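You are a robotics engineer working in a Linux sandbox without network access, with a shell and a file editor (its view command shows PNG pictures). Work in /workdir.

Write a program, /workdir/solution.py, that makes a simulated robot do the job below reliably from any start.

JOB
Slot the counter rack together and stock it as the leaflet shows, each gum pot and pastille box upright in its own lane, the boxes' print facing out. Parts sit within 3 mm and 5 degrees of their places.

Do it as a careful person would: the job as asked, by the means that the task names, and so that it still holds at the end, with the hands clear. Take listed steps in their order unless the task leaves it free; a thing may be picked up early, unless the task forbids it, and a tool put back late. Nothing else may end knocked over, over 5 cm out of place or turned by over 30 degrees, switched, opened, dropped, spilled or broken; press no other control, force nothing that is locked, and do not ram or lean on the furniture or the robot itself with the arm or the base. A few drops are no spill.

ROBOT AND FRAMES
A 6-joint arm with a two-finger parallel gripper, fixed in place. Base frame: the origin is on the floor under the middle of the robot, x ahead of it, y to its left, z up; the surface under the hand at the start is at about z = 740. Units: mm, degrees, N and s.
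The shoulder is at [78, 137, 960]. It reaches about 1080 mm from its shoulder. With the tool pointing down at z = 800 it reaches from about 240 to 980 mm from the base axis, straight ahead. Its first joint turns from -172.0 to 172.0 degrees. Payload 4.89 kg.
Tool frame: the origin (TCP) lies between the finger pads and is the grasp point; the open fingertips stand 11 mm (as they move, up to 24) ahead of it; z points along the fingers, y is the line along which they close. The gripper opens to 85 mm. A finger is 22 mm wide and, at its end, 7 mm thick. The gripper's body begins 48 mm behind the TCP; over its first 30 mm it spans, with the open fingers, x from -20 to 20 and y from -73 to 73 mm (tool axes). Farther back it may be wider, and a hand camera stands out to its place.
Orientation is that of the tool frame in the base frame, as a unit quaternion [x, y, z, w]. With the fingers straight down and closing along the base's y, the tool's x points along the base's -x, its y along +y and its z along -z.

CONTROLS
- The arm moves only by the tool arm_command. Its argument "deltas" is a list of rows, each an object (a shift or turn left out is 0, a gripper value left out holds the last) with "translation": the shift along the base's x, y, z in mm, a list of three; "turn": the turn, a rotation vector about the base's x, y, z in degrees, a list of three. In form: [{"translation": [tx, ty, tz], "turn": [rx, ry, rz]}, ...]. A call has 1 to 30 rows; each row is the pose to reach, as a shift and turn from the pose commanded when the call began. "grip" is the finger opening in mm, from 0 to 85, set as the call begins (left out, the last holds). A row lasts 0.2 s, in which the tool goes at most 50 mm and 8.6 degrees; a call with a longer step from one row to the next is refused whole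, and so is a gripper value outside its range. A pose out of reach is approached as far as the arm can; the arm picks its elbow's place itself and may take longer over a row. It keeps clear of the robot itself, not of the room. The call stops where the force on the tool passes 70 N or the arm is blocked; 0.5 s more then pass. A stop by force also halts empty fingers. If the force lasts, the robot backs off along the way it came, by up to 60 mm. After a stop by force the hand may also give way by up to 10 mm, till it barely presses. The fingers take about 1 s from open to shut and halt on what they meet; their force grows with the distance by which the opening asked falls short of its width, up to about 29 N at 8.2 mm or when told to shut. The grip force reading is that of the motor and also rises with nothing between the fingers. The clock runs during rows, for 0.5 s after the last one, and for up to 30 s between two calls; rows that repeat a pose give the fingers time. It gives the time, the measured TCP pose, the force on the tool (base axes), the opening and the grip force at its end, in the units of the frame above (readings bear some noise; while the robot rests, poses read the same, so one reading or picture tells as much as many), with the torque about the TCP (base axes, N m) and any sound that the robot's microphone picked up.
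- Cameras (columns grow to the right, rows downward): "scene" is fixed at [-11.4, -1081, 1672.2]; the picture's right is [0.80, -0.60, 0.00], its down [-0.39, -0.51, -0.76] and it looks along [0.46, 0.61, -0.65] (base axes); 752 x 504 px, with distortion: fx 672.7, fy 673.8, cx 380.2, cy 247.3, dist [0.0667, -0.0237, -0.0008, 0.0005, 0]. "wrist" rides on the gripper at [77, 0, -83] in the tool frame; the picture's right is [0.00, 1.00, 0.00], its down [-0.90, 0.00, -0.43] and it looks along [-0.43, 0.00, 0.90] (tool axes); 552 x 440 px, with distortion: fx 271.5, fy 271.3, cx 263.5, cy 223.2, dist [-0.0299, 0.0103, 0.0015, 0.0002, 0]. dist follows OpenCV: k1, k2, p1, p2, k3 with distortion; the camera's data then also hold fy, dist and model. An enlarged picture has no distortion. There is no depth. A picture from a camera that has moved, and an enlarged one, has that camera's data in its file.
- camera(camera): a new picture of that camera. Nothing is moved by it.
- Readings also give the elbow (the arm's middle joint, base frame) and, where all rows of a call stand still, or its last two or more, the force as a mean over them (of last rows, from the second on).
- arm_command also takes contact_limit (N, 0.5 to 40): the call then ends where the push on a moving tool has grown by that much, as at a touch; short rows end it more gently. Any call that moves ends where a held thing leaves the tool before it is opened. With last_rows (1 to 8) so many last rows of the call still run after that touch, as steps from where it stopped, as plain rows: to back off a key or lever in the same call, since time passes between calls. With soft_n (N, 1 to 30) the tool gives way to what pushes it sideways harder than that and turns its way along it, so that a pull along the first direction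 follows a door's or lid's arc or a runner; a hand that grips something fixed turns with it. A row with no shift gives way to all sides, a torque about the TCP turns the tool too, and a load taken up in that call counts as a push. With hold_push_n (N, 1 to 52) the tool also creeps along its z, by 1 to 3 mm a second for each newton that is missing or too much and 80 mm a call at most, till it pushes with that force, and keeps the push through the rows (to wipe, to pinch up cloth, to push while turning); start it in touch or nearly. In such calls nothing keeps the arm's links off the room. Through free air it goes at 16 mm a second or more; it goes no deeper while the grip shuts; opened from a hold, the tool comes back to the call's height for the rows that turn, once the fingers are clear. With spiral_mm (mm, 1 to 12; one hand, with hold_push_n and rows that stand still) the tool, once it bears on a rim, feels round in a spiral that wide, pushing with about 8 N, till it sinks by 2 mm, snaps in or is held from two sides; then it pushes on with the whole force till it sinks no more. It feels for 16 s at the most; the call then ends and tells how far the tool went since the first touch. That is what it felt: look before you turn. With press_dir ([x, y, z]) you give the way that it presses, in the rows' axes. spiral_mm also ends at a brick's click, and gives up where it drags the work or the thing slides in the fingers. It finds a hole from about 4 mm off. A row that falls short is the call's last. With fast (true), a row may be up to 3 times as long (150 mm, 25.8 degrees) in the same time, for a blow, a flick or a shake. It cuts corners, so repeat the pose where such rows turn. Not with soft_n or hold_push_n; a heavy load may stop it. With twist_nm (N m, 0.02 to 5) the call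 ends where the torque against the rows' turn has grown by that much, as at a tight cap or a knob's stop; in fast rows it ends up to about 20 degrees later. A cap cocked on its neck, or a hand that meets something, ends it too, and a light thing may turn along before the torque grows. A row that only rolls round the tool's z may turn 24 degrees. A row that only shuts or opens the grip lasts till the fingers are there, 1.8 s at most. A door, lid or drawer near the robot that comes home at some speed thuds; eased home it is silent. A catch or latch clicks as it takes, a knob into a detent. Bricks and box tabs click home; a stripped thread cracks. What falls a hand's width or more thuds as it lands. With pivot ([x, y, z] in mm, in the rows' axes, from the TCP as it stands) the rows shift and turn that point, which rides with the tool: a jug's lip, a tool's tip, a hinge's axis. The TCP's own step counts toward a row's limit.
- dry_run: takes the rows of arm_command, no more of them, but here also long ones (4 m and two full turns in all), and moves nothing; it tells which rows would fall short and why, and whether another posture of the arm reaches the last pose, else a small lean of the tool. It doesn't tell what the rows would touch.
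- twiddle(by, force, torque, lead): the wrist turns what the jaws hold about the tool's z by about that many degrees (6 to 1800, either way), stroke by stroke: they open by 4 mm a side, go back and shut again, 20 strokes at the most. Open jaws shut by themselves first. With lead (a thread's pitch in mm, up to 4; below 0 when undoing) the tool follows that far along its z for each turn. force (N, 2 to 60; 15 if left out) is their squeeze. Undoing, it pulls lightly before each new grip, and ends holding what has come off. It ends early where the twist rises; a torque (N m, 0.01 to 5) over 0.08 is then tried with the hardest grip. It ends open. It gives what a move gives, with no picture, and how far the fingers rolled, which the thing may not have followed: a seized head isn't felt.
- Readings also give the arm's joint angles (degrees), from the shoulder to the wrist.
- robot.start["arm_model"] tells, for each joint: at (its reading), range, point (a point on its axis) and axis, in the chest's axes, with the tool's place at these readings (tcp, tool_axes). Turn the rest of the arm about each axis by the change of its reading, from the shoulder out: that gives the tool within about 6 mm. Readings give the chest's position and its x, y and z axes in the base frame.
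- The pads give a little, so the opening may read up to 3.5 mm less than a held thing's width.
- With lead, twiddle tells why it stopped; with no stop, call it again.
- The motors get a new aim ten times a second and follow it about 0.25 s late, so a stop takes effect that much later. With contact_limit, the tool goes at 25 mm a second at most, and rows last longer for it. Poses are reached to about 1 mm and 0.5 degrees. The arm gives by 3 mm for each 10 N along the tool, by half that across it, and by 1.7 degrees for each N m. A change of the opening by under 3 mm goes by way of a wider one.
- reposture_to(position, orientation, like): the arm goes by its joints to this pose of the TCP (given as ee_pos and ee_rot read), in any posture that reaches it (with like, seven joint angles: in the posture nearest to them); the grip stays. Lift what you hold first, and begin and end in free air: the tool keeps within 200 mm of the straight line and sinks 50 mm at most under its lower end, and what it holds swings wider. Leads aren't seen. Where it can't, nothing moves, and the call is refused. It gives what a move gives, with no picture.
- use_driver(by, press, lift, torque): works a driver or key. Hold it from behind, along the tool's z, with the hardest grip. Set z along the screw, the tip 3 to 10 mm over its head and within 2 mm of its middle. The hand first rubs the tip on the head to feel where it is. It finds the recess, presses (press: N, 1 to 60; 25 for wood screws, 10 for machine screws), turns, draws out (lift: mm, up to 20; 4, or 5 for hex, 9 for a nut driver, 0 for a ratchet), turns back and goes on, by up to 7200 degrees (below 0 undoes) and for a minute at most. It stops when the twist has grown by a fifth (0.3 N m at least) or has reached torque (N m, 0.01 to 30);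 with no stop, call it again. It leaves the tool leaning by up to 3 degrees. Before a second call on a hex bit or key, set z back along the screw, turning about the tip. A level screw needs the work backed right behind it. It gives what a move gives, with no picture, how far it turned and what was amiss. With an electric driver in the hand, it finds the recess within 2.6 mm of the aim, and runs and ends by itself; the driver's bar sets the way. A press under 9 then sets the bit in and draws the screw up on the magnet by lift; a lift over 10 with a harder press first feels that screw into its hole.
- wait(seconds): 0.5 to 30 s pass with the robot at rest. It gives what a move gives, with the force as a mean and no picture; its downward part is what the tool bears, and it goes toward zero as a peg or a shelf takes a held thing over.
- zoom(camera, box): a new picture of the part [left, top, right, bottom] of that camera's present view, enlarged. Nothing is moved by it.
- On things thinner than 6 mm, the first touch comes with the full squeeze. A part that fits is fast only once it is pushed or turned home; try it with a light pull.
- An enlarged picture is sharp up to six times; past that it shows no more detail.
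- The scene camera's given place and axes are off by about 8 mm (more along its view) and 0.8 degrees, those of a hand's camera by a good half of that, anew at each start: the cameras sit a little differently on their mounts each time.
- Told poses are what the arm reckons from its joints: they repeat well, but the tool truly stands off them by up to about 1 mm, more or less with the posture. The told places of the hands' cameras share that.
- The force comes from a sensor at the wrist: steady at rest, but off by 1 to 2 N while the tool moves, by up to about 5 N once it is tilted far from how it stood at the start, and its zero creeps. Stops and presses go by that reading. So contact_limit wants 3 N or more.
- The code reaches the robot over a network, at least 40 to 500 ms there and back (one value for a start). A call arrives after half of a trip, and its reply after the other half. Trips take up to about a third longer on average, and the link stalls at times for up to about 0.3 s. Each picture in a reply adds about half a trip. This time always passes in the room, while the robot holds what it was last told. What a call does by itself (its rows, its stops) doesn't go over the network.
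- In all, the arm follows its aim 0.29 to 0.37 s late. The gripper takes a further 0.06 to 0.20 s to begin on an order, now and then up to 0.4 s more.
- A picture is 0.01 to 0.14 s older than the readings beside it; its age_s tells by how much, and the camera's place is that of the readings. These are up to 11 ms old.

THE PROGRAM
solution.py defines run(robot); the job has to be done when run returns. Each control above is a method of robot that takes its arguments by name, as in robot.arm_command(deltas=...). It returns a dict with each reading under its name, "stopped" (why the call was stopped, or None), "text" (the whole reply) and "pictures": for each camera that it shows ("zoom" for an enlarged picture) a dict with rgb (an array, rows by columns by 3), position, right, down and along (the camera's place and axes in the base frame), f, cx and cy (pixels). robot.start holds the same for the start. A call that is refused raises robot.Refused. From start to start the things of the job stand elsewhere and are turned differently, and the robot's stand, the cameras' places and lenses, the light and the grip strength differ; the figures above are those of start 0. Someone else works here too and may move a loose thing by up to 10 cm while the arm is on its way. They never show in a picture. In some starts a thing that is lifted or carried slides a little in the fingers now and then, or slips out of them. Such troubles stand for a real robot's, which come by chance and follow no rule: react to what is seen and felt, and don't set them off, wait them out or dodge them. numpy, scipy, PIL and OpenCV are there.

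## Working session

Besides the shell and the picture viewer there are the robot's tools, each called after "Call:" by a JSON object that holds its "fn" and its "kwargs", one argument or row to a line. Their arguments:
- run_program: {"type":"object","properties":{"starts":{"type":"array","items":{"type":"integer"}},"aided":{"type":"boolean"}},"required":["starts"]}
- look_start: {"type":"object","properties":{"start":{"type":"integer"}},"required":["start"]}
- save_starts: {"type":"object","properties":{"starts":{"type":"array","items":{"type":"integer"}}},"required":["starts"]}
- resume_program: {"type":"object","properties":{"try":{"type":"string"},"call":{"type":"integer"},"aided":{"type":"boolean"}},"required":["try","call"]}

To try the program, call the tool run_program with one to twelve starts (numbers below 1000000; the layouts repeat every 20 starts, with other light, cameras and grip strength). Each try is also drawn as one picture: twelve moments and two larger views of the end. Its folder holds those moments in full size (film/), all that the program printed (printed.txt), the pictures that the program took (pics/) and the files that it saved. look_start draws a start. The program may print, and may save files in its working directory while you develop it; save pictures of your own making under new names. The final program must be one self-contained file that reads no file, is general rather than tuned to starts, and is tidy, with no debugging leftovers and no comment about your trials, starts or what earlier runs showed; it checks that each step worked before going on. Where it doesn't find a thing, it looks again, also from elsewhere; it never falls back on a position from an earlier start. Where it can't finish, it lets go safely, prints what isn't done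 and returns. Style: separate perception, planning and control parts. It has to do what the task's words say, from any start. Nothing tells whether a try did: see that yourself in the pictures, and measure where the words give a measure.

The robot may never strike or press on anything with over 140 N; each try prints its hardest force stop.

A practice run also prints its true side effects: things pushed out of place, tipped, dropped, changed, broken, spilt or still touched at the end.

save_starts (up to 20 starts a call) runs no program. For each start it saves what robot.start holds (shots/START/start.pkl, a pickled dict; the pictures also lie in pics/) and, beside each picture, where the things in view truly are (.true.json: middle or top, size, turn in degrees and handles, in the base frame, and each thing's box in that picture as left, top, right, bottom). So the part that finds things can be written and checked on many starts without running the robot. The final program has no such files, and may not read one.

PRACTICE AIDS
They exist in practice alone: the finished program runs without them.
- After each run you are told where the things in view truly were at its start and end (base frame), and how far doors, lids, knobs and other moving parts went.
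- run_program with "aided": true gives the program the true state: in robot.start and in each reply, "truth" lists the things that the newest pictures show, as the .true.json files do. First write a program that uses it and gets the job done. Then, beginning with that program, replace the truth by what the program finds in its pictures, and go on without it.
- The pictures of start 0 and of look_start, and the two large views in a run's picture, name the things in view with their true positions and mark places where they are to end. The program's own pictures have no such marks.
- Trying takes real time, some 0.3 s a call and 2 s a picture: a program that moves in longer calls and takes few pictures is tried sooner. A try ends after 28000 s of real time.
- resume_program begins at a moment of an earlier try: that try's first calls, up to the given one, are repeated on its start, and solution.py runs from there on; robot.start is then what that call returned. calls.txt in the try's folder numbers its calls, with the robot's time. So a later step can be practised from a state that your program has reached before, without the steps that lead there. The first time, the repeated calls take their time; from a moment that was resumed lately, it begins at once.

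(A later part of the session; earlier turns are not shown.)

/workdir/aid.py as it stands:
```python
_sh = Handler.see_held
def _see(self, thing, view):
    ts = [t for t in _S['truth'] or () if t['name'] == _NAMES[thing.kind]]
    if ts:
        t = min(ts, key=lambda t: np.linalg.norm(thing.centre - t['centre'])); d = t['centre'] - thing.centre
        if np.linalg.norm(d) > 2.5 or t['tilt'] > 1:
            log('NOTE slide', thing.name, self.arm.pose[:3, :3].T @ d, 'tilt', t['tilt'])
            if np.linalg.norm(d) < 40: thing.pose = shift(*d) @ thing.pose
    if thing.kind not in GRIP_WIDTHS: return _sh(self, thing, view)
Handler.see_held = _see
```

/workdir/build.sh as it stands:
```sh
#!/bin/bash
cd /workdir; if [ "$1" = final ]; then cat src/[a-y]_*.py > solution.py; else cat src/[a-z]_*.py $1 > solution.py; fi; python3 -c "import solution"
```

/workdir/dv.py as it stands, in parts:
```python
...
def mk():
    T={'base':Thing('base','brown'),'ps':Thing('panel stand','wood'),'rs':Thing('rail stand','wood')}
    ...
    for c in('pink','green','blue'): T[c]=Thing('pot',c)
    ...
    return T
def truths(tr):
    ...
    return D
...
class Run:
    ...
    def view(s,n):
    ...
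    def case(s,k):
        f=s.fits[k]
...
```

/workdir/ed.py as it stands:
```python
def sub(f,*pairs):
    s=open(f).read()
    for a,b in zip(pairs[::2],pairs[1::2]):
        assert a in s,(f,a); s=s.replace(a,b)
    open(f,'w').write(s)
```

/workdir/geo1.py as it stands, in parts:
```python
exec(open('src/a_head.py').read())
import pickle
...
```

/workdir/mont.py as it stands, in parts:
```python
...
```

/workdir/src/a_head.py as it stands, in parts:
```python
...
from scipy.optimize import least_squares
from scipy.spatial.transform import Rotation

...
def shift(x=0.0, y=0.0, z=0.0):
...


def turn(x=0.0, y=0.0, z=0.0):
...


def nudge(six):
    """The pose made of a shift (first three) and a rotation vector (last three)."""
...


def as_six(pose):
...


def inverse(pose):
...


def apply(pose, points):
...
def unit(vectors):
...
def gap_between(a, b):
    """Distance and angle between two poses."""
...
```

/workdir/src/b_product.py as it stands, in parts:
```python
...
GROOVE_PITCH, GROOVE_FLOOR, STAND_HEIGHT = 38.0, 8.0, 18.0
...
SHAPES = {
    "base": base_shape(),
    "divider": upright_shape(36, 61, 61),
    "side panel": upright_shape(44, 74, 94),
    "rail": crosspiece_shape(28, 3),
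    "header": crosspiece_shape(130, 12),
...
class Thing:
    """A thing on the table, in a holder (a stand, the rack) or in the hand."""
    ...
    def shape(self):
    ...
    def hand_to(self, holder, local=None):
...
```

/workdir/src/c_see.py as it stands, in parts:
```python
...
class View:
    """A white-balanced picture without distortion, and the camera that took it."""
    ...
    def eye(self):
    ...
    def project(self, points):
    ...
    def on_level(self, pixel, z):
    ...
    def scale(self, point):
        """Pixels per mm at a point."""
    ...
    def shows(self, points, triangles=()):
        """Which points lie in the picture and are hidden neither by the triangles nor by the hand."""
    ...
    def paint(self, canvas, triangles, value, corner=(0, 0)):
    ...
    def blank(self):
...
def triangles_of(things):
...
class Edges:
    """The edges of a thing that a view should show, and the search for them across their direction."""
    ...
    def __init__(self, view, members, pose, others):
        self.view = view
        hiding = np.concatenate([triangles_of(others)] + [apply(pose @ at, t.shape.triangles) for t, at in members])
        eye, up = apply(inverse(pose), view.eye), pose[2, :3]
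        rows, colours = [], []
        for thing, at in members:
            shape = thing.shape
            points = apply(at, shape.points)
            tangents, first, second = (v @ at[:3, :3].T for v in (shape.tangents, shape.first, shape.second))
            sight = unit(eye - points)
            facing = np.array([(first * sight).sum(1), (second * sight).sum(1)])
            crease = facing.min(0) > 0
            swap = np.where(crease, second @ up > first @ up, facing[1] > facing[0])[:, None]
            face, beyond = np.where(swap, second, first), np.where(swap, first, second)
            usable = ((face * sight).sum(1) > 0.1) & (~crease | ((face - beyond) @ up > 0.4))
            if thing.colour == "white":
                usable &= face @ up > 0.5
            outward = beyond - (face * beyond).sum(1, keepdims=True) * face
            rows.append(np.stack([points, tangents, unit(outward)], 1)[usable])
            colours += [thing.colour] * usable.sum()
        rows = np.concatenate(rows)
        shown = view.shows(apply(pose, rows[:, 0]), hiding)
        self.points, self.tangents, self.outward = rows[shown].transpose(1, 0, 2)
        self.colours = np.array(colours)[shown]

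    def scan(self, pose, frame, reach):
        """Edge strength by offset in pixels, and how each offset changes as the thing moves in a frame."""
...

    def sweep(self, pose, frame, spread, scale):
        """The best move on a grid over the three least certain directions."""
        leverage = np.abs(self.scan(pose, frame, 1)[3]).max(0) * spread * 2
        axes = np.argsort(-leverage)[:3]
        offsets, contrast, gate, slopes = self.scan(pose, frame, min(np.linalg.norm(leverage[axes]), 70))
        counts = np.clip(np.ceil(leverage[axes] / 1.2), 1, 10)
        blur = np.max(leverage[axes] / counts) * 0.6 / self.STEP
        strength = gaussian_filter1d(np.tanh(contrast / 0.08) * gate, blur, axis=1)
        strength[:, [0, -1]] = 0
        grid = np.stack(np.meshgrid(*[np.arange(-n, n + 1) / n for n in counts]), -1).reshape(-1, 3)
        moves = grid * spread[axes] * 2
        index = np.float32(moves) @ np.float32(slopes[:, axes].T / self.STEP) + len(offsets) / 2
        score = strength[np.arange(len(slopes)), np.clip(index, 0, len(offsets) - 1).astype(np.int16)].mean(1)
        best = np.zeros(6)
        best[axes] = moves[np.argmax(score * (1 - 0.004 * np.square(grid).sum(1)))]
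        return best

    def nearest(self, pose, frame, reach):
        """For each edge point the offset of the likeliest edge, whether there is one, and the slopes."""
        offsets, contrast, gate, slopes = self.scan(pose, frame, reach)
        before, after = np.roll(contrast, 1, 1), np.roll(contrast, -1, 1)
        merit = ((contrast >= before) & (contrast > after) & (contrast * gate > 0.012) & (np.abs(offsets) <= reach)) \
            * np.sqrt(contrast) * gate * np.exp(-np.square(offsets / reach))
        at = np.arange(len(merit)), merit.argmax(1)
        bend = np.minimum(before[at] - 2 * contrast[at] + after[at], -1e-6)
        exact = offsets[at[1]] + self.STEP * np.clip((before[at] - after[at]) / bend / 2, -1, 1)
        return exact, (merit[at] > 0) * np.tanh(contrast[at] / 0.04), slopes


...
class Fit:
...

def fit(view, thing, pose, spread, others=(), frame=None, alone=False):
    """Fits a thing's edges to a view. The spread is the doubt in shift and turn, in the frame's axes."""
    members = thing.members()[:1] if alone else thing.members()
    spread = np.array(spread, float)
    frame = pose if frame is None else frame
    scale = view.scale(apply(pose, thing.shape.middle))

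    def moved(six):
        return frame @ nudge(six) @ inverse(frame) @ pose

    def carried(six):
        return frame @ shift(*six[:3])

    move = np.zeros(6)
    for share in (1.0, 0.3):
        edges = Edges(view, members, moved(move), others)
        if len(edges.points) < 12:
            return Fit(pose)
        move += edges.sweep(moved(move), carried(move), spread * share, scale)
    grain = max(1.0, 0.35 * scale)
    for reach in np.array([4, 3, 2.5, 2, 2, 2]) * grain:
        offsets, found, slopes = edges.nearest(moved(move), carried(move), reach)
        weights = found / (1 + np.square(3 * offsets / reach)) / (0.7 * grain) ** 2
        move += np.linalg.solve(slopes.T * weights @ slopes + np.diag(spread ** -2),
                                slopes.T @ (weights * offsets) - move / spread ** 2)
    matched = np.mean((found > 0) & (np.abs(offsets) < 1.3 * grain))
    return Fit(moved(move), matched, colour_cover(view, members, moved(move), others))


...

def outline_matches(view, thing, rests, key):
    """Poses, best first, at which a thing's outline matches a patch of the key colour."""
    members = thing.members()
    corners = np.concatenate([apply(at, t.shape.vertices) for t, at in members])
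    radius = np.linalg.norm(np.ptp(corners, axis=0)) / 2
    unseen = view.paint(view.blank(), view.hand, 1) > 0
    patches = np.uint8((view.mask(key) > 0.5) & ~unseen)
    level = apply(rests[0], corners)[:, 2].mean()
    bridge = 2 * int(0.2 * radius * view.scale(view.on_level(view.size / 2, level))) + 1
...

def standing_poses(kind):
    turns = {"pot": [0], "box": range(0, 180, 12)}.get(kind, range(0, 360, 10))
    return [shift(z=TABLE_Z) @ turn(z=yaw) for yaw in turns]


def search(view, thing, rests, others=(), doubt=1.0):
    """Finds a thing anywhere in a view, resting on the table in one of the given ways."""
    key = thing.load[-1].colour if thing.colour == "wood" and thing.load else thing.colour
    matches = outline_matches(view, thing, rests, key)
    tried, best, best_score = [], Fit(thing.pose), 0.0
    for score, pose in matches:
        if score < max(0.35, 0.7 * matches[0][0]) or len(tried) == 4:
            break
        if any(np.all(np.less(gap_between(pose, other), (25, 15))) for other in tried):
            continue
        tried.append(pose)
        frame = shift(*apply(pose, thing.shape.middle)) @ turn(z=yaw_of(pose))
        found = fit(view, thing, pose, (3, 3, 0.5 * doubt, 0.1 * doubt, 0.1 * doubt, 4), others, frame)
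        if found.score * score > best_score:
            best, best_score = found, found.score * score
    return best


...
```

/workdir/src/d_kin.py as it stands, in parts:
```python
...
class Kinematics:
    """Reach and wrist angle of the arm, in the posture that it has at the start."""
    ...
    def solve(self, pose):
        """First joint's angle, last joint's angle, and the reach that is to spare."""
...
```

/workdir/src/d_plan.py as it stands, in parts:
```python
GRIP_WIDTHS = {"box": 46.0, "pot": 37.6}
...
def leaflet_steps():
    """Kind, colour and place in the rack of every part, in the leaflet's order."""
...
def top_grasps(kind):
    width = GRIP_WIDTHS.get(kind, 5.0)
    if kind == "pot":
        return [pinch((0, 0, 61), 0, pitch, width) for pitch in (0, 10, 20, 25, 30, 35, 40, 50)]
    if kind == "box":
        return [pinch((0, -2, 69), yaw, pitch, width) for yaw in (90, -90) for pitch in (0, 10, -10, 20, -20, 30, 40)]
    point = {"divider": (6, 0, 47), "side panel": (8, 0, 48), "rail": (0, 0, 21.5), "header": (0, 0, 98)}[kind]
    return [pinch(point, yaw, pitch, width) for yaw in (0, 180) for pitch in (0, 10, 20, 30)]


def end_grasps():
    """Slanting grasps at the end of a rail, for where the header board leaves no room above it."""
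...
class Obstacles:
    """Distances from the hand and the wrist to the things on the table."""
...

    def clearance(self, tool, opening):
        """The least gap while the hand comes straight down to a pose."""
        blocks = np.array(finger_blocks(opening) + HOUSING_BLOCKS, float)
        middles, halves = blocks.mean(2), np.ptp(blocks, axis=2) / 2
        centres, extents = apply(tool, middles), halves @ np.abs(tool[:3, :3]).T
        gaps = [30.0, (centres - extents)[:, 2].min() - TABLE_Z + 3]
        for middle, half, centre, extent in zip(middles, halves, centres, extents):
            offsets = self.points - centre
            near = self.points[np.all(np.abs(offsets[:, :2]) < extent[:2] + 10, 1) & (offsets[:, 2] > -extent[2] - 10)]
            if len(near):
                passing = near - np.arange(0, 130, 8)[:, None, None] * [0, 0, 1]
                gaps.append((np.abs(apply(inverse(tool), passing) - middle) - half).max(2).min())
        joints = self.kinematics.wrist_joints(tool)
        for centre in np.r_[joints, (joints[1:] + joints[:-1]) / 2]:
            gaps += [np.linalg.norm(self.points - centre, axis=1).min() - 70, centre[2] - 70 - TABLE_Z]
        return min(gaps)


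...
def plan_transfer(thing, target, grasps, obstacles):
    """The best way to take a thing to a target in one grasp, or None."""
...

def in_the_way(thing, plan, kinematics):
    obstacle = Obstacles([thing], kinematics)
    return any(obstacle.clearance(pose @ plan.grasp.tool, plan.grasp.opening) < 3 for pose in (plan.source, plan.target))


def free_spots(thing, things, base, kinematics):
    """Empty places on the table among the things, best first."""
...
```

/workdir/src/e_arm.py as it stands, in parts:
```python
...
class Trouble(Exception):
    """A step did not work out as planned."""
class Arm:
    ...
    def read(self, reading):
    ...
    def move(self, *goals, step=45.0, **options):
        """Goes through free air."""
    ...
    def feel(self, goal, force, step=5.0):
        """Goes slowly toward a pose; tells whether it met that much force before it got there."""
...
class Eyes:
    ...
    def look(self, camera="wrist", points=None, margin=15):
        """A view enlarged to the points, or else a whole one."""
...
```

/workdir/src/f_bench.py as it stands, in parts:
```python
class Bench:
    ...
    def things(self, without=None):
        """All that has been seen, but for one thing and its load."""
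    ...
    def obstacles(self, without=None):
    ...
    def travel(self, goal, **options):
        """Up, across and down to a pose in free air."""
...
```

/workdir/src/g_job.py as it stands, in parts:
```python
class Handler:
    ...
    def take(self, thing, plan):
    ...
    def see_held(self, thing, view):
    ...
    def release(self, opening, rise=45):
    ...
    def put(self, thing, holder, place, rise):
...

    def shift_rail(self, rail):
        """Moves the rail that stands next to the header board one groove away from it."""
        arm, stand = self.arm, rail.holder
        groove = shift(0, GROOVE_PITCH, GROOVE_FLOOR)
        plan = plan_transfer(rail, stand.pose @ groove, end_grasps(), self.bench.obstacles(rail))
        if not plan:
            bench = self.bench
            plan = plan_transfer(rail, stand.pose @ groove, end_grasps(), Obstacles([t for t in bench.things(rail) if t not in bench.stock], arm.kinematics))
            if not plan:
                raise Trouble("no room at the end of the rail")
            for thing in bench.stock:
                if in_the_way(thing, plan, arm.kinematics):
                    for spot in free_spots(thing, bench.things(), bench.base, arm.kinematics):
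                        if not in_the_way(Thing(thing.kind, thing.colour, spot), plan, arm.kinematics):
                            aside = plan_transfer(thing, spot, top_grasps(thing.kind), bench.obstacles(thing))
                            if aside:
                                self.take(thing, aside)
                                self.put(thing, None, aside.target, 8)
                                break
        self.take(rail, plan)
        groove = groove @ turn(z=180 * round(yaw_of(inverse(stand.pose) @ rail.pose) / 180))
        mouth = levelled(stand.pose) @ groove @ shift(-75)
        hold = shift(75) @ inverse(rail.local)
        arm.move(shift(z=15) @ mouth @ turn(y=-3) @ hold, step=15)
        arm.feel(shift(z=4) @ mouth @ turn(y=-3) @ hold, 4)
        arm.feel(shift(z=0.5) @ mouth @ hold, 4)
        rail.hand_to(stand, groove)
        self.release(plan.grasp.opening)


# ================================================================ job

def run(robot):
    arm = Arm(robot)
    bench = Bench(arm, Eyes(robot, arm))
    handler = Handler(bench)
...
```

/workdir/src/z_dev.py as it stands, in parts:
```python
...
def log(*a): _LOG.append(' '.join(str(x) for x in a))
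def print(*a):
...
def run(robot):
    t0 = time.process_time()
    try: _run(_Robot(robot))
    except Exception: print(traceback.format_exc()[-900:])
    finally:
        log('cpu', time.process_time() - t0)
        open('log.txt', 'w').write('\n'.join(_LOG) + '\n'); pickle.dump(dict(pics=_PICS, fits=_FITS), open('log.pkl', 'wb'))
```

View /workdir/pics/m.png

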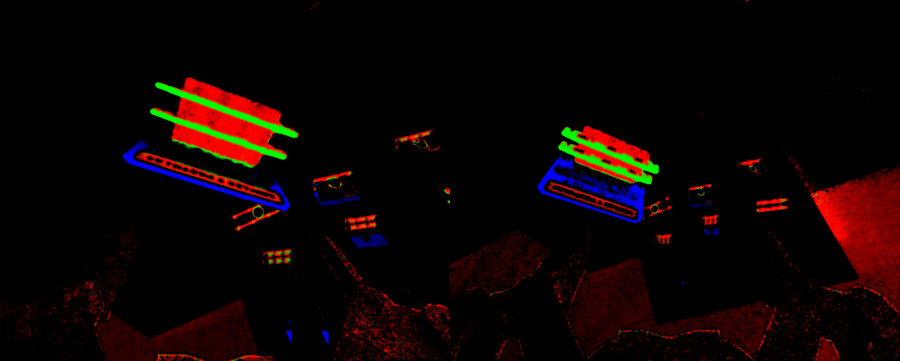

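```bash
cd /workdir && python3 - <<'E'
from ed import sub
s=open('src/c_see.py').read()
a=s.index('def outline_matches'); b=s.index('def standing_poses')
s=s[:a]+'''def outline_matches(view, thing, rests):
    """Poses, best first, at which a thing's outline matches patches of its colours."""
    members = thing.members()
    corners = np.concatenate([apply(at, t.shape.vertices) for t, at in members])
    radius = np.linalg.norm(np.ptp(corners, axis=0)) / 2
    level = apply(rests[0], corners)[:, 2].mean()
    unseen = view.paint(view.blank(), view.hand, 1) > 0
    colours = sorted({t.colour for t, _ in members} - {"white"}) or ["white"]
    keys = [c for c in colours if c != "wood"] or colours

    def around(seed):
        half = int(min(1.5 * radius * view.scale(seed), 450)) + 4
        shrink = max(1, half // 45)
        half -= half % shrink
        pixel = np.int32(view.project(seed))

        def small(image):
            return cv2.resize(np.float32(image), None, fx=1 / shrink, fy=1 / shrink, interpolation=cv2.INTER_AREA)

        window = np.float32([[1, 0, 2 * half - pixel[0]], [0, 1, 2 * half - pixel[1]]])
        masks = [small(cv2.warpAffine(np.where(unseen, 0.3, view.mask(c)), window, (4 * half, 4 * half), borderValue=0.3))
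                 for c in colours]
        for rest in rests:
            pose = shift(*(seed - apply(rest, corners).mean(0))[:2]) @ rest
            canvas = np.zeros((2 * half, 2 * half), np.uint8)
            order = [members[0]] + sorted(members[1:], key=lambda m: -np.linalg.norm((pose @ m[1])[:3, 3] - view.eye))
            for part, at in order:
                number = colours.index(part.colour) + 1 if part.colour in colours else 0
                view.paint(canvas, apply(pose @ at, part.shape.triangles), number, pixel - half)
            scores = 0
            for number, mask in enumerate(masks, 1):
                inside = small(canvas == number)
                band = cv2.dilate(inside, np.ones((9, 9))) - inside
                template = inside / (inside.sum() + 1) - band / (band.sum() + 1)
                scores = scores + cv2.matchTemplate(mask, template, cv2.TM_CCORR) / len(masks)
            _, score, _, spot = cv2.minMaxLoc(scores)
            found = view.on_level(view.project(seed) + np.array(spot) * shrink - half, level)
            yield score, shift(*(found - seed)) @ pose

    patches = np.uint8((np.max([view.mask(c) for c in keys], axis=0) > 0.5) & ~unseen)
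    bridge = 2 * int(0.2 * radius * view.scale(view.on_level(view.size / 2, level))) + 1
    count, labels = cv2.connectedComponents(cv2.dilate(cv2.medianBlur(patches, 3), np.ones((bridge, bridge))))
    seeds = []
    for label in range(1, count):
        pixels = np.argwhere((labels == label) & (patches > 0))[:, ::-1]
        seed = view.on_level(pixels.mean(0), level)
        share = len(pixels) / (radius * view.scale(seed)) ** 2
        if share > 0.04 and np.hypot(*seed[:2]) < 1400:
            seeds.append((share, seed))

    matches = []
    for _, seed in sorted(seeds, key=lambda s: -s[0])[:5]:
        score, pose = max(around(seed), key=lambda m: m[0])
        if score > 0.2:
            matches += around(np.r_[apply(pose, corners).mean(0)[:2], level])
    return sorted(matches, key=lambda m: -m[0])


'''+s[b:]
open('src/c_see.py','w').write(s)
sub('src/c_see.py','''    key = thing.load[-1].colour if thing.colour == "wood" and thing.load else thing.colour
    matches = outline_matches(view, thing, rests, key)''','''    matches = outline_matches(view, thing, rests)''')
sub('src/d_plan.py','(6, 0, 47)','(1, 0, 50.5)')
E
cat > t3.py <<'E'
from dv import *
for name,n in (('014_start4',19),('014_start11',21)):
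    R=Run(name); v=R.view(n); T=mk()
    f=search(v,T['rs'],standing_poses('rail stand')); print(f.pose[:3,3],f.edges,f.cover)
E
python3 t3.py
cat > t4.py <<'E'
from dv import *
from multiprocessing import Pool
def one(k):
    st=pickle.load(open(f'shots/{k}/start.pkl','rb')); K=Kinematics(st)
    tr=json.load(open(f'shots/{k}/pics/000_scene.true.json')); tr=tr if isinstance(tr,list) else tr['things']
    T=mk()
    try: D=truths(tr)
    except Exception as e: return f'{k} notruth'
    for n in T:
        if n in D: T[n].pose=D[n]
    parts=T['ps'].load+T['rs'].load+[t for t in T.values() if t.kind in GRIP_WIDTHS]; base=T['base']; allt=parts+[base,T['ps'],T['rs']]
    out=[]
    for kind,c,place in leaflet_steps():
        t=next(t for t in parts if (t.kind,t.colour)==(kind,c) and t.holder is not base)
        O=Obstacles([x for x in allt if x is not t],K)
        p=plan_transfer(t,base.pose@place,top_grasps(kind),O)
        if not p and kind=='rail':
            g=T['rs'].pose@shift(0,38,8); p=plan_transfer(t,g,end_grasps(),O)
            if not p: p=plan_transfer(t,g,end_grasps(),Obstacles([x for x in allt if x is not t and x.kind not in GRIP_WIDTHS],K)); out.append('B')
        out.append(f'{kind[0]}{p.grasp.cost*5:.0f}/{p.cost-p.grasp.cost:.0f}' if p else kind[0]+'--')
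        t.hand_to(base,place)
    return f'{k} '+' '.join(out)
print('\n'.join(Pool(4).map(one,range(20))))
E
python3 t4.py
```

```text
[ 845.58 -344.55  739.33] 0.8224852071005917 0.6108858810775367
[ 802.93 -444.5   737.7 ] 0.8572542901716068 0.6097782068298686
0 d0/3 d0/3 s0/1 s0/1 r0/1 r30/7 h0/1 b0/1 b0/3 b0/3 p0/1 p0/1 p0/2
1 d0/3 d0/3 s0/1 s0/1 r0/0 r30/5 h0/0 b0/1 b0/3 b0/4 p0/1 p0/1 p0/2
2 d0/3 d0/3 s0/1 s0/1 r0/1 r30/6 h0/1 b0/1 b0/4 b0/3 p0/1 p10/1 p20/6
3 d0/3 d0/3 s0/1 s0/1 r0/1 r30/6 h0/1 b0/1 b0/3 b0/3 p0/1 p0/1 p0/1
4 d0/3 d0/3 s0/1 s0/1 r0/1 r30/6 h0/1 b0/1 b0/4 b0/3 p0/1 p20/1 p0/1
5 d0/3 d0/2 s0/1 s0/1 r0/0 r30/5 h0/0 b0/1 b0/4 b0/4 p10/1 p0/1 p25/1
6 d0/3 d0/3 s0/1 s0/1 r0/1 B r30/6 h0/1 b0/1 b0/3 b0/4 p0/7 p0/1 p0/2
7 d0/2 d0/2 s0/1 s0/1 r0/1 B r-- h0/1 b0/0 b0/3 b0/3 p0/1 p0/1 p0/2
8 d0/3 d0/3 s0/1 s0/1 r0/0 B r-- h0/0 b0/1 b0/3 b0/4 p0/2 p0/1 p0/1
9 d0/2 d0/3 s0/1 s0/0 r0/1 r30/5 h0/1 b0/0 b0/3 b0/4 p0/1 p0/1 p20/0
10 d0/2 d0/3 s10/1 s0/1 r0/1 B r30/6 h0/1 b0/0 b0/3 b0/3 p0/2 p40/0 p20/0
11 d0/2 d0/2 s0/1 s0/1 r0/1 r30/6 h10/1 b0/1 b0/3 b0/3 p0/2 p10/0 p10/1
12 d0/2 d0/2 s0/0 s0/1 r0/1 B r-- h0/1 b0/0 b0/3 b0/3 p0/1 p0/1 p0/1
13 d0/3 d0/3 s0/1 s0/1 r0/0 r35/4 h0/0 b0/1 b0/3 b0/4 p0/1 p0/1 p0/2
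14 d0/3 d0/3 s0/1 s0/1 r0/1 B r30/6 h0/1 b0/1 b0/4 b0/3 p0/2 p0/1 p0/2
15 d0/3 d0/3 s0/1 s0/1 r0/1 r30/6 h0/1 b0/1 b0/3 b0/4 p0/1 p0/1 p0/2
16 d0/3 d0/3 s0/1 s0/1 r0/1 r30/6 h0/1 b0/1 b0/3 b0/3 p0/1 p0/1 p0/1
17 d0/3 d0/2 s0/1 s0/1 r0/1 B r30/6 h0/1 b0/1 b0/3 b0/4 p0/2 p0/1 p10/1
18 d0/2 d0/2 s0/1 s0/1 r0/1 r30/6 h0/1 b0/1 b0/3 b0/3 p0/1 p0/1 p0/1
19 d0/2 d0/2 s0/1 s0/1 r0/1 r30/6 h0/1 b0/1 b0/4 b0/4 p0/2 p0/1 p0/2
```

```bash
cd /workdir; cat > t3.py <<'E'
from dv import *
for k in (6,7,8,10,12,14,17):
    st=pickle.load(open(f'shots/{k}/start.pkl','rb')); K=Kinematics(st)
    tr=json.load(open(f'shots/{k}/pics/000_scene.true.json')); tr=tr if isinstance(tr,list) else tr['things']
    T=mk(); D=truths(tr)
    for n in T: T[n].pose=D[n]
    parts=T['ps'].load+T['rs'].load; base=T['base']
    for (kind,c,place),t in zip(leaflet_steps()[:5],parts): t.hand_to(base,place)
    rail=parts[5]
    groups={'rack':[base]+base.load,'hdr':[parts[6],T['rs']],'stock':[t for t in T.values() if t.kind in GRIP_WIDTHS]}
    out=[]
    for nm,pose in (('src',rail.pose),('dst',T['rs'].pose@shift(0,38,8))):
        g=end_grasps()[0]; tool=pose@g.tool
        out.append(f"{nm} {np.round(K.solve(tool))} "+' '.join(f'{n} {Obstacles(v,K).clearance(tool,13):.0f}' for n,v in groups.items()))
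    print(k,' | '.join(out))
E
python3 t3.py
```

```text
6 src [-72. -70. 300.] rack 13 hdr 1 stock -6 | dst [-71. -69. 314.] rack 13 hdr 13 stock 13
7 src [-61. -45. 283.] rack 13 hdr 1 stock -1 | dst [-59. -43. 262.] rack -9 hdr 13 stock 8
8 src [-51. -41. 226.] rack 13 hdr 1 stock 13 | dst [-47. -37. 209.] rack -5 hdr 13 stock 13
10 src [-63. -61. 261.] rack 13 hdr 1 stock -2 | dst [-61. -60. 291.] rack 13 hdr 13 stock 3
12 src [-59. -56. 318.] rack 13 hdr 1 stock 13 | dst [-57. -53. 302.] rack -2 hdr 13 stock 13
14 src [-68. -69. 283.] rack 13 hdr 1 stock -1 | dst [-67. -68. 251.] rack 13 hdr 13 stock -1
17 src [-69. -71. 287.] rack 13 hdr 1 stock -11 | dst [-68. -69. 254.] rack 13 hdr 13 stock 13
```

```bash
cd /workdir && python3 - <<'E'
from ed import sub
s=open('src/g_job.py').read()
a=s.index('    def shift_rail'); b=s.index('# ================================================================ job')
s=s[:a]+'''    def shift_rail(self, rail):
        """Moves the rail that stands next to the header board to a groove with more room."""
        arm, bench = self.arm, self.bench
        found = plan_parking(rail, end_grasps(), bench.stands[::-1], bench.things(rail), arm.kinematics)
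        if not found:
            found = plan_parking(rail, end_grasps(), bench.stands[::-1], [t for t in bench.things(rail) if t not in bench.stock], arm.kinematics)
            if not found:
                raise Trouble("no room at the end of the rail")
            plan = found[1]
            for thing in bench.stock:
                if in_the_way(thing, plan, arm.kinematics):
                    for spot in free_spots(thing, bench.things(), bench.base, arm.kinematics):
                        if not in_the_way(Thing(thing.kind, thing.colour, spot), plan, arm.kinematics):
                            aside = plan_transfer(thing, spot, top_grasps(thing.kind), bench.obstacles(thing))
                            if aside:
                                self.take(thing, aside)
                                self.put(thing, None, aside.target, 8)
                                break
        stand, plan = found
        self.take(rail, plan)
        groove = inverse(stand.pose) @ plan.target
        hold = shift(stand.shape.high[0]) @ inverse(rail.local)
        mouth = stand.pose @ groove @ shift(stand.shape.low[0])
        if stand is bench.stands[0]:
            bench.travel(shift(z=40) @ mouth @ turn(y=-3) @ hold)
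            view = self.eyes.look()
            self.see_held(rail, view)
        arm.move(shift(z=15) @ mouth @ turn(y=-3) @ hold, step=15)
        arm.feel(shift(z=4) @ mouth @ turn(y=-3) @ hold, 4)
        arm.feel(shift(z=0.5) @ mouth @ hold, 4)
        rail.hand_to(stand, groove)
        self.release(plan.grasp.opening)


'''+s[b:]
open('src/g_job.py','w').write(s)
sub('src/d_plan.py','''def in_the_way(''','''def plan_parking(plate, grasps, stands, things, kinematics):
    """A stand, and the way to take a plate to a groove of it where it can be gripped from above; or None."""
    for stand in stands:
        around = Obstacles([t for t in things if t is not stand], kinematics)
        count = round(2 * stand.shape.high[1] / GROOVE_PITCH)
        for y in (np.arange(count) - (count - 1) / 2) * GROOVE_PITCH:
            target = stand.pose @ shift(0, y, GROOVE_FLOOR)
            if around.distance(apply(target, plate.shape.points)) > 8 and any(
                    around.clearance(target @ g.tool, g.opening) > 1 for g in top_grasps(plate.kind) if not g.cost):
                plan = plan_transfer(plate, target, grasps, Obstacles(things, kinematics))
                if plan:
                    return stand, plan
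    return None


def in_the_way(''','''    def clearance(self, tool, opening):''','''    def distance(self, points):
        """The least level distance to any of the points."""
        return cKDTree(self.points[:, :2]).query(points[:, :2])[0].min()

    def clearance(self, tool, opening):''')
sub('src/a_head.py','from scipy.spatial.transform','from scipy.spatial import cKDTree\nfrom scipy.spatial.transform')
sub('src/z_dev.py','except Exception: print(traceback.format_exc()[-900:])','except Exception: log(traceback.format_exc()); print(traceback.format_exc()[-100:])')
sub('t4.py',"""            g=T['rs'].pose@shift(0,38,8); p=plan_transfer(t,g,end_grasps(),O)
            if not p: p=plan_transfer(t,g,end_grasps(),Obstacles([x for x in allt if x is not t and x.kind not in GRIP_WIDTHS],K)); out.append('B')""","""            p=plan_parking(t,end_grasps(),[T['rs'],T['ps']],[x for x in allt if x is not t],K)
            if not p: p=plan_parking(t,end_grasps(),[T['rs'],T['ps']],[x for x in allt if x is not t and x.kind not in GRIP_WIDTHS],K); out.append('B')
            if p: out.append(p[0].kind[0].upper()); p=p[1]""")
E
python3 t4.py | awk '{print $1,$7,$8,$9}' | tr '\n' ';'; ./build.sh aid.py
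```

```text
0 R r30/7 h0/1;1 R r30/5 h0/0;2 R r30/6 h0/1;3 R r30/6 h0/1;4 R r30/6 h0/1;5 R r30/5 h0/0;6 B R r30/6;7 B r-- h0/1;8 P r30/5 h0/0;9 R r30/5 h0/1;10 B R r30/6;11 R r30/6 h10/1;12 B r-- h0/1;13 R r35/4 h0/0;14 B R r30/6;15 R r30/6 h0/1;16 R r30/6 h0/1;17 B R r30/6;18 R r30/6 h0/1;19 R r30/6 h0/1;
```

Call:
{"fn": "run_program", "kwargs": {
  "starts": [1,8],
  "aided": true
}}

```text
start 1: the program ran to its end; ended at 576 s after 272 calls; force stops 0; side effects: none; picture: runs/015_start1/film.png
truly, at the start (base frame, mm): rack base middle [600.0, 236.0, 761.0], turned 31.0 degrees; side panel middle [496.0, 534.0, 795.0], turned 3.0 degrees; lane divider middle [500.0, 458.0, 778.0], turned 3.0 degrees; lane divider middle [498.0, 496.0, 778.0], turned 3.0 degrees; side panel middle [502.0, 420.0, 795.0], turned 3.0 degrees; price rail middle [711.0, 36.0, 762.0], turned 8.0 degrees; price rail middle [716.0, -1.0, 762.0], turned 8.0 degrees; header board middle [721.0, -39.0, 813.0], turned 8.0 degrees; gum pot middle [531.0, -262.0, 775.0], turned -45.0 degrees; gum pot middle [776.0, -268.0, 775.0], turned 61.0 degrees; gum pot middle [589.0, -154.0, 775.0], turned -115.0 degrees; pastille box middle [616.0, 575.0, 780.0], turned -155.0 degrees; pastille box middle [707.0, 502.0, 780.0], turned -73.0 degrees; pastille box middle [538.0, 654.0, 780.0], turned 89.0 degrees; grooved stand middle [716.0, -1.0, 749.0], turned -82.0 degrees
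truly, at the end (base frame, mm): rack base middle [600.0, 236.0, 761.0], turned 31.0 degrees; side panel middle [684.0, 285.0, 795.0], turned 121.0 degrees; lane divider middle [572.0, 219.0, 778.0], turned 121.0 degrees; lane divider middle [628.0, 252.0, 778.0], turned 121.0 degrees; side panel middle [516.0, 186.0, 795.0], turned 121.0 degrees; price rail middle [600.0, 236.0, 797.0], turned 31.0 degrees; price rail middle [627.0, 189.0, 772.0], turned 31.0 degrees; header board middle [573.0, 281.0, 848.0], turned 31.0 degrees; gum pot middle [561.0, 176.0, 793.0], turned 135.0 degrees; gum pot middle [615.0, 210.0, 793.0], turned -145.0 degrees; gum pot middle [670.0, 242.0, 793.0], turned 19.0 degrees; pastille box middle [531.0, 225.0, 823.0], turned 31.0 degrees; pastille box middle [587.0, 258.0, 823.0], turned -149.0 degrees; pastille box middle [642.0, 291.0, 823.0], turned 31.0 degrees; leaflet middle [895.0, 302.0, 873.0], turned -93.0 degrees; grooved stand middle [716.0, -2.0, 749.0], turned -82.0 degrees

start 8: the program ran to its end; ended at 398 s after 198 calls; force stops 0; side effects: none; picture: runs/015_start8/film.png
truly, at the start (base frame, mm): rack base middle [650.0, -131.0, 761.0], turned -174.0 degrees; side panel middle [597.0, 122.0, 795.0], turned -6.0 degrees; lane divider middle [589.0, 47.0, 778.0], turned -6.0 degrees; lane divider middle [593.0, 85.0, 778.0], turned -6.0 degrees; side panel middle [585.0, 9.0, 795.0], turned -6.0 degrees; price rail middle [715.0, -282.0, 762.0], turned -6.0 degrees; price rail middle [711.0, -319.0, 762.0], turned -6.0 degrees; header board middle [707.0, -357.0, 813.0], turned -6.0 degrees; gum pot middle [442.0, -542.0, 775.0], turned -115.0 degrees; gum pot middle [640.0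, -663.0, 775.0], turned -49.0 degrees; gum pot middle [447.0, -434.0, 775.0], turned 88.0 degrees; pastille box middle [421.0, 179.0, 780.0], turned 157.0 degrees; pastille box middle [776.0, 121.0, 780.0], turned -145.0 degrees; pastille box middle [704.0, 204.0, 780.0], turned -121.0 degrees; grooved stand middle [591.0, 66.0, 749.0], turned -96.0 degrees
truly, at the end (base frame, mm): rack base middle [649.0, -131.0, 761.0], turned -174.0 degrees; side panel middle [552.0, -140.0, 795.0], turned -84.0 degrees; lane divider middle [681.0, -127.0, 778.0], turned -84.0 degrees; lane divider middle [616.0, -134.0, 778.0], turned -84.0 degrees; side panel middle [746.0, -120.0, 795.0], turned -84.0 degrees; price rail middle [649.0, -131.0, 797.0], turned 6.0 degrees; price rail middle [644.0, -77.0, 772.0], turned 6.0 degrees; header board middle [654.0, -183.0, 848.0], turned 6.0 degrees; gum pot middle [442.0, -542.0, 775.0], turned -115.0 degrees; gum pot middle [640.0, -663.0, 775.0], turned -49.0 degrees; gum pot middle [447.0, -434.0, 775.0], turned 88.0 degrees; pastille box middle [421.0, 179.0, 780.0], turned 157.0 degrees; pastille box middle [652.0, -157.0, 823.0], turned -174.0 degrees; pastille box middle [587.0, -163.0, 823.0], turned -174.0 degrees; grooved stand middle [711.0, -319.0, 749.0], turned -96.0 degrees; grooved stand middle [591.0, 67.0, 749.0], turned -96.0 degrees
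#198                               ^^^^^^^^^^
AttributeError: 'NoneType' object has no attribute 'grasp'
```

```bash
cd /workdir; python3 sum.py 015
```

```text
===== runs/015_start1 cpu 26.835282483
#26 put white divider brown base |  fit34 white divider [ 2.72 -0.04 -0. 0. 0. -0.23] e0.76 c0.72 true-est [ 3.6 -0. -0.5] yaw 0.3 tilt 1/0.3
#98 put yellow rail brown base | NOTE slide yellow rail [ 0.76 -0.06 3.93] tilt 0
#132 put yellow rail brown base | NOTE slide yellow rail [-0.04 -0.31 3.39] tilt 0
#132 put yellow rail brown base |  fit63 brown base [ 0.18 -2.59 -0.14 -0.03 0.2 0.04] e0.66 c0.83 true-est [-0.5 3. -0.6] yaw 0.4 tilt 0/0.2
#177 put purple box brown base | NOTE slide purple box [-0.88 -0.06 10.61] tilt 1
short 1.2 1.0 0.7 0.4 -0.4 -0.0 -0.7 -0.4 -0.1 -0.4 0.8 0.1 1.1
===== runs/015_start8 cpu 24.603908655
#125 take yellow rail |  fit58 yellow rail [ 0.61 0.69 -0. 0. 0. -0.01] e0.73 c0.52 true-est [ 2.3 -0.9 0.7] yaw 0.1 tilt 0/0.1
#128 take yellow rail | NOTE slide yellow rail [-2.51 -1.19 0.49] tilt 3
#198 take orange box | AttributeError: 'NoneType' object has no attribute 'grasp'
#198 take orange box | AttributeError: 'NoneType' object has no attribute 'grasp'
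short 1.0 -0.0 0.1 0.1 -0.0 -0.0 -0.4 0.9 -0.2
```

```bash
cd /workdir
python3 - <<'E'
from ed import sub
s=open('src/c_see.py').read()
a=s.index('    def sweep(self'); b=s.index('    def nearest(self')
s=s[:a]+'''    def support(self, pose, frame, moves, cell):
        """How much edge each of many small moves would lay the points on; the moves lie a cell apart."""
        slopes = self.scan(pose, frame, 1)[3]
        wanted = np.float32(moves) @ np.float32(slopes.T)
        offsets, contrast, gate, _ = self.scan(pose, frame, min(np.abs(wanted).max() + 2, 80))
        blur = max((np.abs(slopes) * cell).max() * 0.6, 0.3) / self.STEP
        strength = gaussian_filter1d(np.tanh(contrast / 0.08) * gate, blur, axis=1)
        strength[:, [0, -1]] = 0
        index = np.clip(wanted / self.STEP + len(offsets) / 2, 0, len(offsets) - 1).astype(np.int16)
        return strength[np.arange(len(slopes)), index].sum(1)

'''+s[b:]
a=s.index('def fit(view'); b=s.index('def outline_matches')
s=s[:a]+'''def fit(views, thing, pose, spread, others=(), frame=None):
    """Fits a thing's edges to some views. The spread is the doubt in shift and turn, in the frame's axes."""
    members, spread = thing.members(), np.array(spread, float)
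    frame = pose if frame is None else frame

    def moved(six):
        return frame @ nudge(six) @ inverse(frame) @ pose, frame @ shift(*six[:3])

    move = np.zeros(6)
    for share in (2.0, 0.6):
        outlines = [e for e in (Edges(view, members, moved(move)[0], others) for view in views) if len(e.points) >= 12]
        if not outlines:
            return Fit(pose)
        leverage = np.abs(np.concatenate([e.scan(*moved(move), 1)[3] for e in outlines])).max(0) * spread * share
        counts = np.clip(np.ceil(leverage / 1.2), 1, 10) * (np.argsort(np.argsort(-leverage)) < 3)
        cell = spread * share / np.maximum(counts, 1) * (counts > 0)
        moves = np.stack(np.meshgrid(*[np.arange(-n, n + 1) for n in counts]), -1).reshape(-1, 6) * cell
        support = sum(e.support(*moved(move), moves, cell) for e in outlines)
        move += moves[np.argmax(support * (1 - 0.004 * np.square(moves / spread / share).sum(1)))]
    for reach in (4, 3, 2.5, 2, 2, 2):
        stiffness, pull, matched = np.diag(spread ** -2), -move / spread ** 2, []
        for edges in outlines:
            offsets, found, slopes = edges.nearest(*moved(move), reach * edges.grain)
            weights = found / (1 + np.square(3 * offsets / reach / edges.grain)) / (0.7 * edges.grain) ** 2
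            stiffness += slopes.T * weights @ slopes
            pull += slopes.T @ (weights * offsets)
            matched.append((found > 0) & (np.abs(offsets) < 1.3 * edges.grain))
        move += np.linalg.solve(stiffness, pull)
    matched, expected = np.concatenate(matched), np.concatenate([e.expected for e in outlines])
    pose = moved(move)[0]
    right, shown = np.sum([colour_cover(view, members, pose, others) for view in views], axis=0)
    return Fit(pose, matched.sum() / np.maximum(matched, expected).sum(), right / shown)


def colour_cover(view, members, pose, others):
    """The visible surface that has the right colour, and all the visible surface."""
    placed = [apply(pose @ at, thing.shape.triangles) for thing, at in members]
    hiding = np.concatenate([triangles_of(others)] + placed)
    random, right, shown = np.random.default_rng(0), 0.0, 1e-6
    for (thing, _), triangles in zip(members, placed):
        normals = np.cross(triangles[:, 1] - triangles[:, 0], triangles[:, 2] - triangles[:, 0])
        areas = np.abs((normals * unit(triangles[:, 0] - view.eye)).sum(1))
        chosen = triangles[random.choice(len(areas), 400, p=areas / areas.sum())]
        points = (chosen * random.dirichlet([1, 1, 1], 400)[:, :, None]).sum(1)
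        columns, rows = np.int32(view.project(points[view.shows(points, hiding)]) + 0.5).T
        weight = areas.sum() * (0.1 if thing.colour == "white" else 1)
        right += weight * np.minimum(2 * view.mask(thing.colour)[rows, columns], 1).sum()
        shown += weight * np.clip((view.rgb[rows, columns].max(1) - 0.12) / 0.1, 0.2, 1).sum()
    return right, shown


'''+s[b:]
s+='''def scene_correction(view, sightings):
    """Where the scene camera sits off its told place, from (seen, true) pairs of points."""
    seen, true = np.array(sightings).transpose(1, 0, 2)

    def residuals(x):
        local = apply(inverse(view.told @ nudge(x)), true)
        misses = local[:, :2] / local[:, 2:] * view.f + view.middle - view.project(seen)
        return np.r_[x[:3] / 20, x[3:] / 1.5, misses.ravel() / 0.5]

    rough = least_squares(residuals, np.zeros(6), loss="soft_l1").x
    return nudge(least_squares(residuals, rough, loss="cauchy", f_scale=2).x)


'''
open('src/c_see.py','w').write(s)
sub('src/c_see.py','''            if thing.colour == "white":
                usable &= face @ up > 0.5
''','''            expected += list(np.where((thing.colour == "white") & (face @ up < 0.5), 0.2, 1.0)[usable])
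''','rows, colours = [], []','rows, colours, expected = [], [], []','''        self.colours = np.array(colours)[shown]
''','''        self.colours, self.expected = np.array(colours)[shown], np.array(expected)[shown]
        rounding = 0.6 if members[0][0].kind in ("box", "pot") else 0.35
        self.grain = max(1.0, rounding * view.scale(apply(pose, members[0][0].shape.middle)))
''','found = fit(view, thing','found = fit([view], thing')
E
cat > t5.py <<'E'
from dv import *
import sys
from multiprocessing import Pool
NAMES = {'base': 'rack base', 'divider': 'lane divider', 'side panel': 'side panel', 'rail': 'price rail', 'header': 'header board', 'box': 'pastille box', 'pot': 'gum pot'}
def one(name):
    R=Run(name); out=[name]
    j=json.load(open(R.dir+'/pics/000_scene.json')); v0=View(dict(j,rgb=cv2.imread(R.dir+'/pics/000_scene.png')),np.ones(3),np.eye(4))
    first={}; last={}
    for f in R.fits:
        key=f['thing'][:2]; c=apply(f['result'],SHAPES[key[0]].middle)
        if f['n']==0: first[key]=c
        elif 'spread' in f and key not in last and key in first: last[key]=apply(f['pose'],SHAPES[key[0]].middle)
    C=scene_correction(v0,[(first[k],last[k]) for k in last])
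    for k,f in enumerate(R.fits):
        if f.get('frame') is None or f['n']+1 not in R.pics or k+1>=len(R.fits) or R.fits[k+1]['thing'][0]!='base': continue
        w,t,f,_=R.case(k); _,base,fb,others=R.case(k+1)
        others=[o for o in others if gap_between(o.pose,f['result'])[0]>15]
        R.pics[f['n']+1]['correction']=C; s=R.view(f['n']+1)
        b=fit([w],base,base.pose,(.6,.6,.1,.05,.05,.2),others+[t]); base.pose=b.pose
        a=fit([s],base,base.pose,(1.5,1.5,.05,.02,.02,.02),others+[t]); 
        s.pose=base.pose@inverse(a.pose)@s.pose
        frame=w.pose@inverse(w.pose)@w.tool@shift(z=15)
        tr=min([x for x in s.truth+w.truth if x['name']==NAMES[t.kind]],key=lambda x:np.linalg.norm(t.centre-x['centre']))
        res=[]
        for d in ([0,0,0,0,0,0],[2,0,-12,0,2,0]):
            p=frame@nudge(d)@inverse(frame)@t.pose
            if d[2] and np.linalg.norm(t.centre-tr['centre'])>5: continue
            g=fit([w,s],t,p,(2.5,.3,8,.05,2.5,.2),others+[base]+base.load,frame)
            res.append(f"{np.round(g.pose[:3,:3].T@(tr['centre']-apply(g.pose,t.shape.middle)),1)} p{as_six(inverse(t.pose)@g.pose)[4]:.1f} e{g.edges:.2f} c{g.cover:.2f}")
        out.append(f"{f['n']} {t.kind[:4]} b{b.edges:.2f} a{np.round(as_six(inverse(base.pose)@a.pose)[:2],1)}{a.edges:.2f} "+' | '.join(res))
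    return '\n'.join(out)
print('\n'.join(Pool(4).map(one,sys.argv[1:])))
E
python3 t5.py 013_start21 015_start1 015_start8 013_start6 012_start3 | sed 's/  */ /g'
```

```text
013_start21
25 divi b0.95 a[-0.7 -0.2]0.81 [-0.9 0.4 -0.1] p0.1 e0.75 c0.99 | [-0.9 0.4 -0.1] p0.1 e0.74 c0.99
43 divi b0.84 a[-0.6 0.2]0.83 [-0.9 1. 0. ] p0.2 e0.75 c0.99
015_start1
25 divi b0.98 a[-0.8 -0.2]0.83 [ 1. -0.2 -0.2] p-0.2 e0.87 c0.99 | [ 1. -0.2 -0.2] p-0.2 e0.87 c0.99
43 divi b0.88 a[ 0. -0.3]0.86 [ 0.9 -0.2 0. ] p-0.3 e0.86 c0.98 | [ 0.9 -0.2 0. ] p-0.3 e0.86 c0.98
61 side b0.85 a[-1.1 -0.5]0.72 [ 0.6 -0.2 -0.2] p0.0 e0.85 c0.95 | [ 0.6 -0.2 -0.2] p0.0 e0.85 c0.95
79 side b0.89 a[-0.3 -0.4]0.80 [ 0.9 0.2 -0. ] p-0.2 e0.92 c0.96 | [ 0.9 0.2 -0. ] p-0.2 e0.91 c0.96
97 rail b0.88 a[-1.2 -0.6]0.75 [-0.1 0.1 -0. ] p-0.6 e0.80 c0.92 | [-0.1 0.1 -0. ] p-0.6 e0.79 c0.91
131 rail b0.61 a[-1.1 -0.8]0.65 [-1.1 0.2 -0.8] p-0.4 e0.80 c0.94 | [-1.3 0.2 -0.8] p-0.4 e0.79 c0.95
156 head b0.69 a[-0.2 0.8]0.68 [4. 0.8 2.7] p-0.1 e0.62 c0.50 | [4.1 0.8 2.6] p-0.0 e0.62 c0.50
015_start8
25 divi b0.98 a[0.7 0.2]0.97 [-0.3 -0.2 0.3] p-0.4 e0.79 c0.98 | [-0.3 -0.2 0.3] p-0.3 e0.79 c0.98
43 divi b0.90 a[1.2 0.5]0.92 [ 0.2 -0.5 -0.6] p-0.2 e0.79 c0.98 | [ 0.2 -0.5 -0.6] p-0.2 e0.79 c0.98
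61 side b0.86 a[1. 0.5]0.88 [-0.1 -0.5 -0.2] p-0.2 e0.83 c0.95 | [-0.1 -0.4 -0.2] p-0.2 e0.84 c0.95
79 side b0.87 a[1.3 0.5]0.84 [ 0.1 -1. -0.8] p-0.3 e0.82 c0.93 | [-0. -1. -0.9] p-0.4 e0.83 c0.93
109 rail b0.84 a[0.8 0.4]0.73 [-0.4 -0.5 -0.5] p0.3 e0.83 c0.91 | [-0.4 -0.5 -0.5] p0.3 e0.83 c0.91
142 rail b0.73 a[0.8 1.3]0.63 [-0.2 0.2 -2.2] p-0.4 e0.84 c0.94 | [-0.2 0.2 -2.2] p-0.4 e0.84 c0.94
158 head b0.81 a[0.5 0.9]0.67 [-0.9 -0. -3.5] p-0.2 e0.86 c0.84 | [-0.9 -0. -3.5] p-0.2 e0.86 c0.84
013_start6
28 divi b0.96 a[-1.1 0.2]0.93 [-0.2 -0.1 -0.1] p-0.1 e0.90 c0.99 | [-0.2 -0.1 -0.1] p-0.1 e0.90 c0.99
47 divi b0.84 a[-1.4 0.5]0.92 [ 0.6 0.4 -0. ] p0.0 e0.88 c1.00 | [ 0.6 0.4 -0. ] p0.0 e0.88 c1.00
69 side b0.89 a[-1.4 0.7]0.81 [-0.3 0.3 -0.8] p-0.3 e0.88 c0.95 | [-0.3 0.3 -0.8] p-0.3 e0.87 c0.95
88 side b0.83 a[-1.7 0.3]0.87 [ 0.2 -0. -0.3] p-0.2 e0.71 c0.94 | [ 0.2 -0. -0.4] p-0.2 e0.73 c0.94
109 rail b0.76 a[-1.9 0.9]0.82 [-0.9 0.6 -0.7] p0.2 e0.96 c0.92 | [-0.9 0.6 -0.7] p0.2 e0.96 c0.92
153 rail b0.60 a[-0.9 0.9]0.60 [ 1.5 0.3 -1.1] p0.4 e0.94 c0.88 | [ 1.5 0.3 -1.1] p0.3 e0.94 c0.88
169 head b0.72 a[-0.8 1.2]0.73 [-0.3 -0.2 -0.7] p-0.3 e0.88 c0.88 | [-0.3 -0.2 -0.7] p-0.3 e0.89 c0.88
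186 box b0.67 a[-0.7 0.1]0.68 [-0.7 0.6 1.3] p0.0 e0.90 c0.96 | [-0.7 0.6 1.2] p0.0 e0.91 c0.96
202 box b0.64 a[-0.9 0.4]0.64 [-0.3 0. 0.7] p0.0 e0.94 c0.99 | [-0.4 0. 0.7] p0.0 e0.94 c0.99
219 box b0.70 a[-1.4 0.4]0.57 [-0.6 -0.3 -0.4] p-0.0 e0.82 c0.95 | [-0.6 -0.4 -0.5] p-0.0 e0.82 c0.96
236 pot b0.70 a[-1.3 0.5]0.65 [-0.7 0.1 -0.9] p-1.5 e0.73 c0.89 | [-0.6 0. -1. ] p-1.4 e0.71 c0.89
254 pot b0.63 a[-1.4 0.6]0.59 [-0.8 0.2 -1.3] p-1.2 e0.63 c0.84 | [-0.8 0.2 -1.2] p-1.1 e0.62 c0.85
271 pot b0.65 a[-1.6 0.8]0.49 [ 0.7 -0.6 -1.9] p1.0 e0.66 c0.84 | [ 3.9 -1. -12.5] p-2.9 e0.52 c0.80
012_start3
27 divi b0.96 a[ 0. -1.3]0.94 [ 0.6 -0.1 -0.2] p-0.1 e0.95 c0.70 | [ 0.6 -0.1 -0.2] p-0.1 e0.94 c0.70
45 divi b0.95 a[ 0.2 -1.3]0.88 [0.2 0.3 0.9] p0.0 e0.94 c0.75 | [0.2 0.3 0.9] p0.0 e0.93 c0.75
63 side b0.87 a[-0.1 -1.7]0.62 [-0.5 0. -0.8] p-0.2 e0.87 c0.92 | [-0.6 0. -0.8] p-0.1 e0.86 c0.92
84 side b0.91 a[ 0.3 -1.2]0.83 [-0.1 0.3 0.2] p-0.0 e0.91 c0.87 | [-0.1 0.3 0.2] p-0.0 e0.91 c0.87
102 rail b0.75 a[-0. -1.3]0.69 [-0.2 -0.5 0.2] p-0.4 e0.85 c0.89 | [-0.2 -0.5 0.2] p-0.4 e0.85 c0.89
133 rail b0.65 a[ 0. -0.3]0.60 [-2.5 0.5 4.9] p-0.3 e0.73 c0.91 | [-2.7 0.5 5.2] p-0.0 e0.75 c0.91
149 head b0.75 a[ 0.1 -0.3]0.75 [ 2.9 -0.1 5. ] p-0.8 e0.69 c0.32 | [ 2.9 -0.1 5. ] p-0.8 e0.69 c0.32
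269 pot b0.69 a[-0.3 -1.1]0.51 [ 0.5 0.3 -5.4] p-2.4 e0.63 c0.78 | [ 0.5 0.3 -5.5] p-2.4 e0.65 c0.79
286 pot b0.65 a[-0.4 -1.3]0.61 [ 0.6 -0. -6. ] p-2.2 e0.68 c0.72 | [ 0.6 -0. -6. ] p-2.2 e0.68 c0.71
303 pot b0.69 a[-0. -1.1]0.64 [-0.2 -0.2 -2.5] p-1.6 e0.55 c0.68 | [-0.1 -0.2 -2.5] p-1.6 e0.55 c0.68
```

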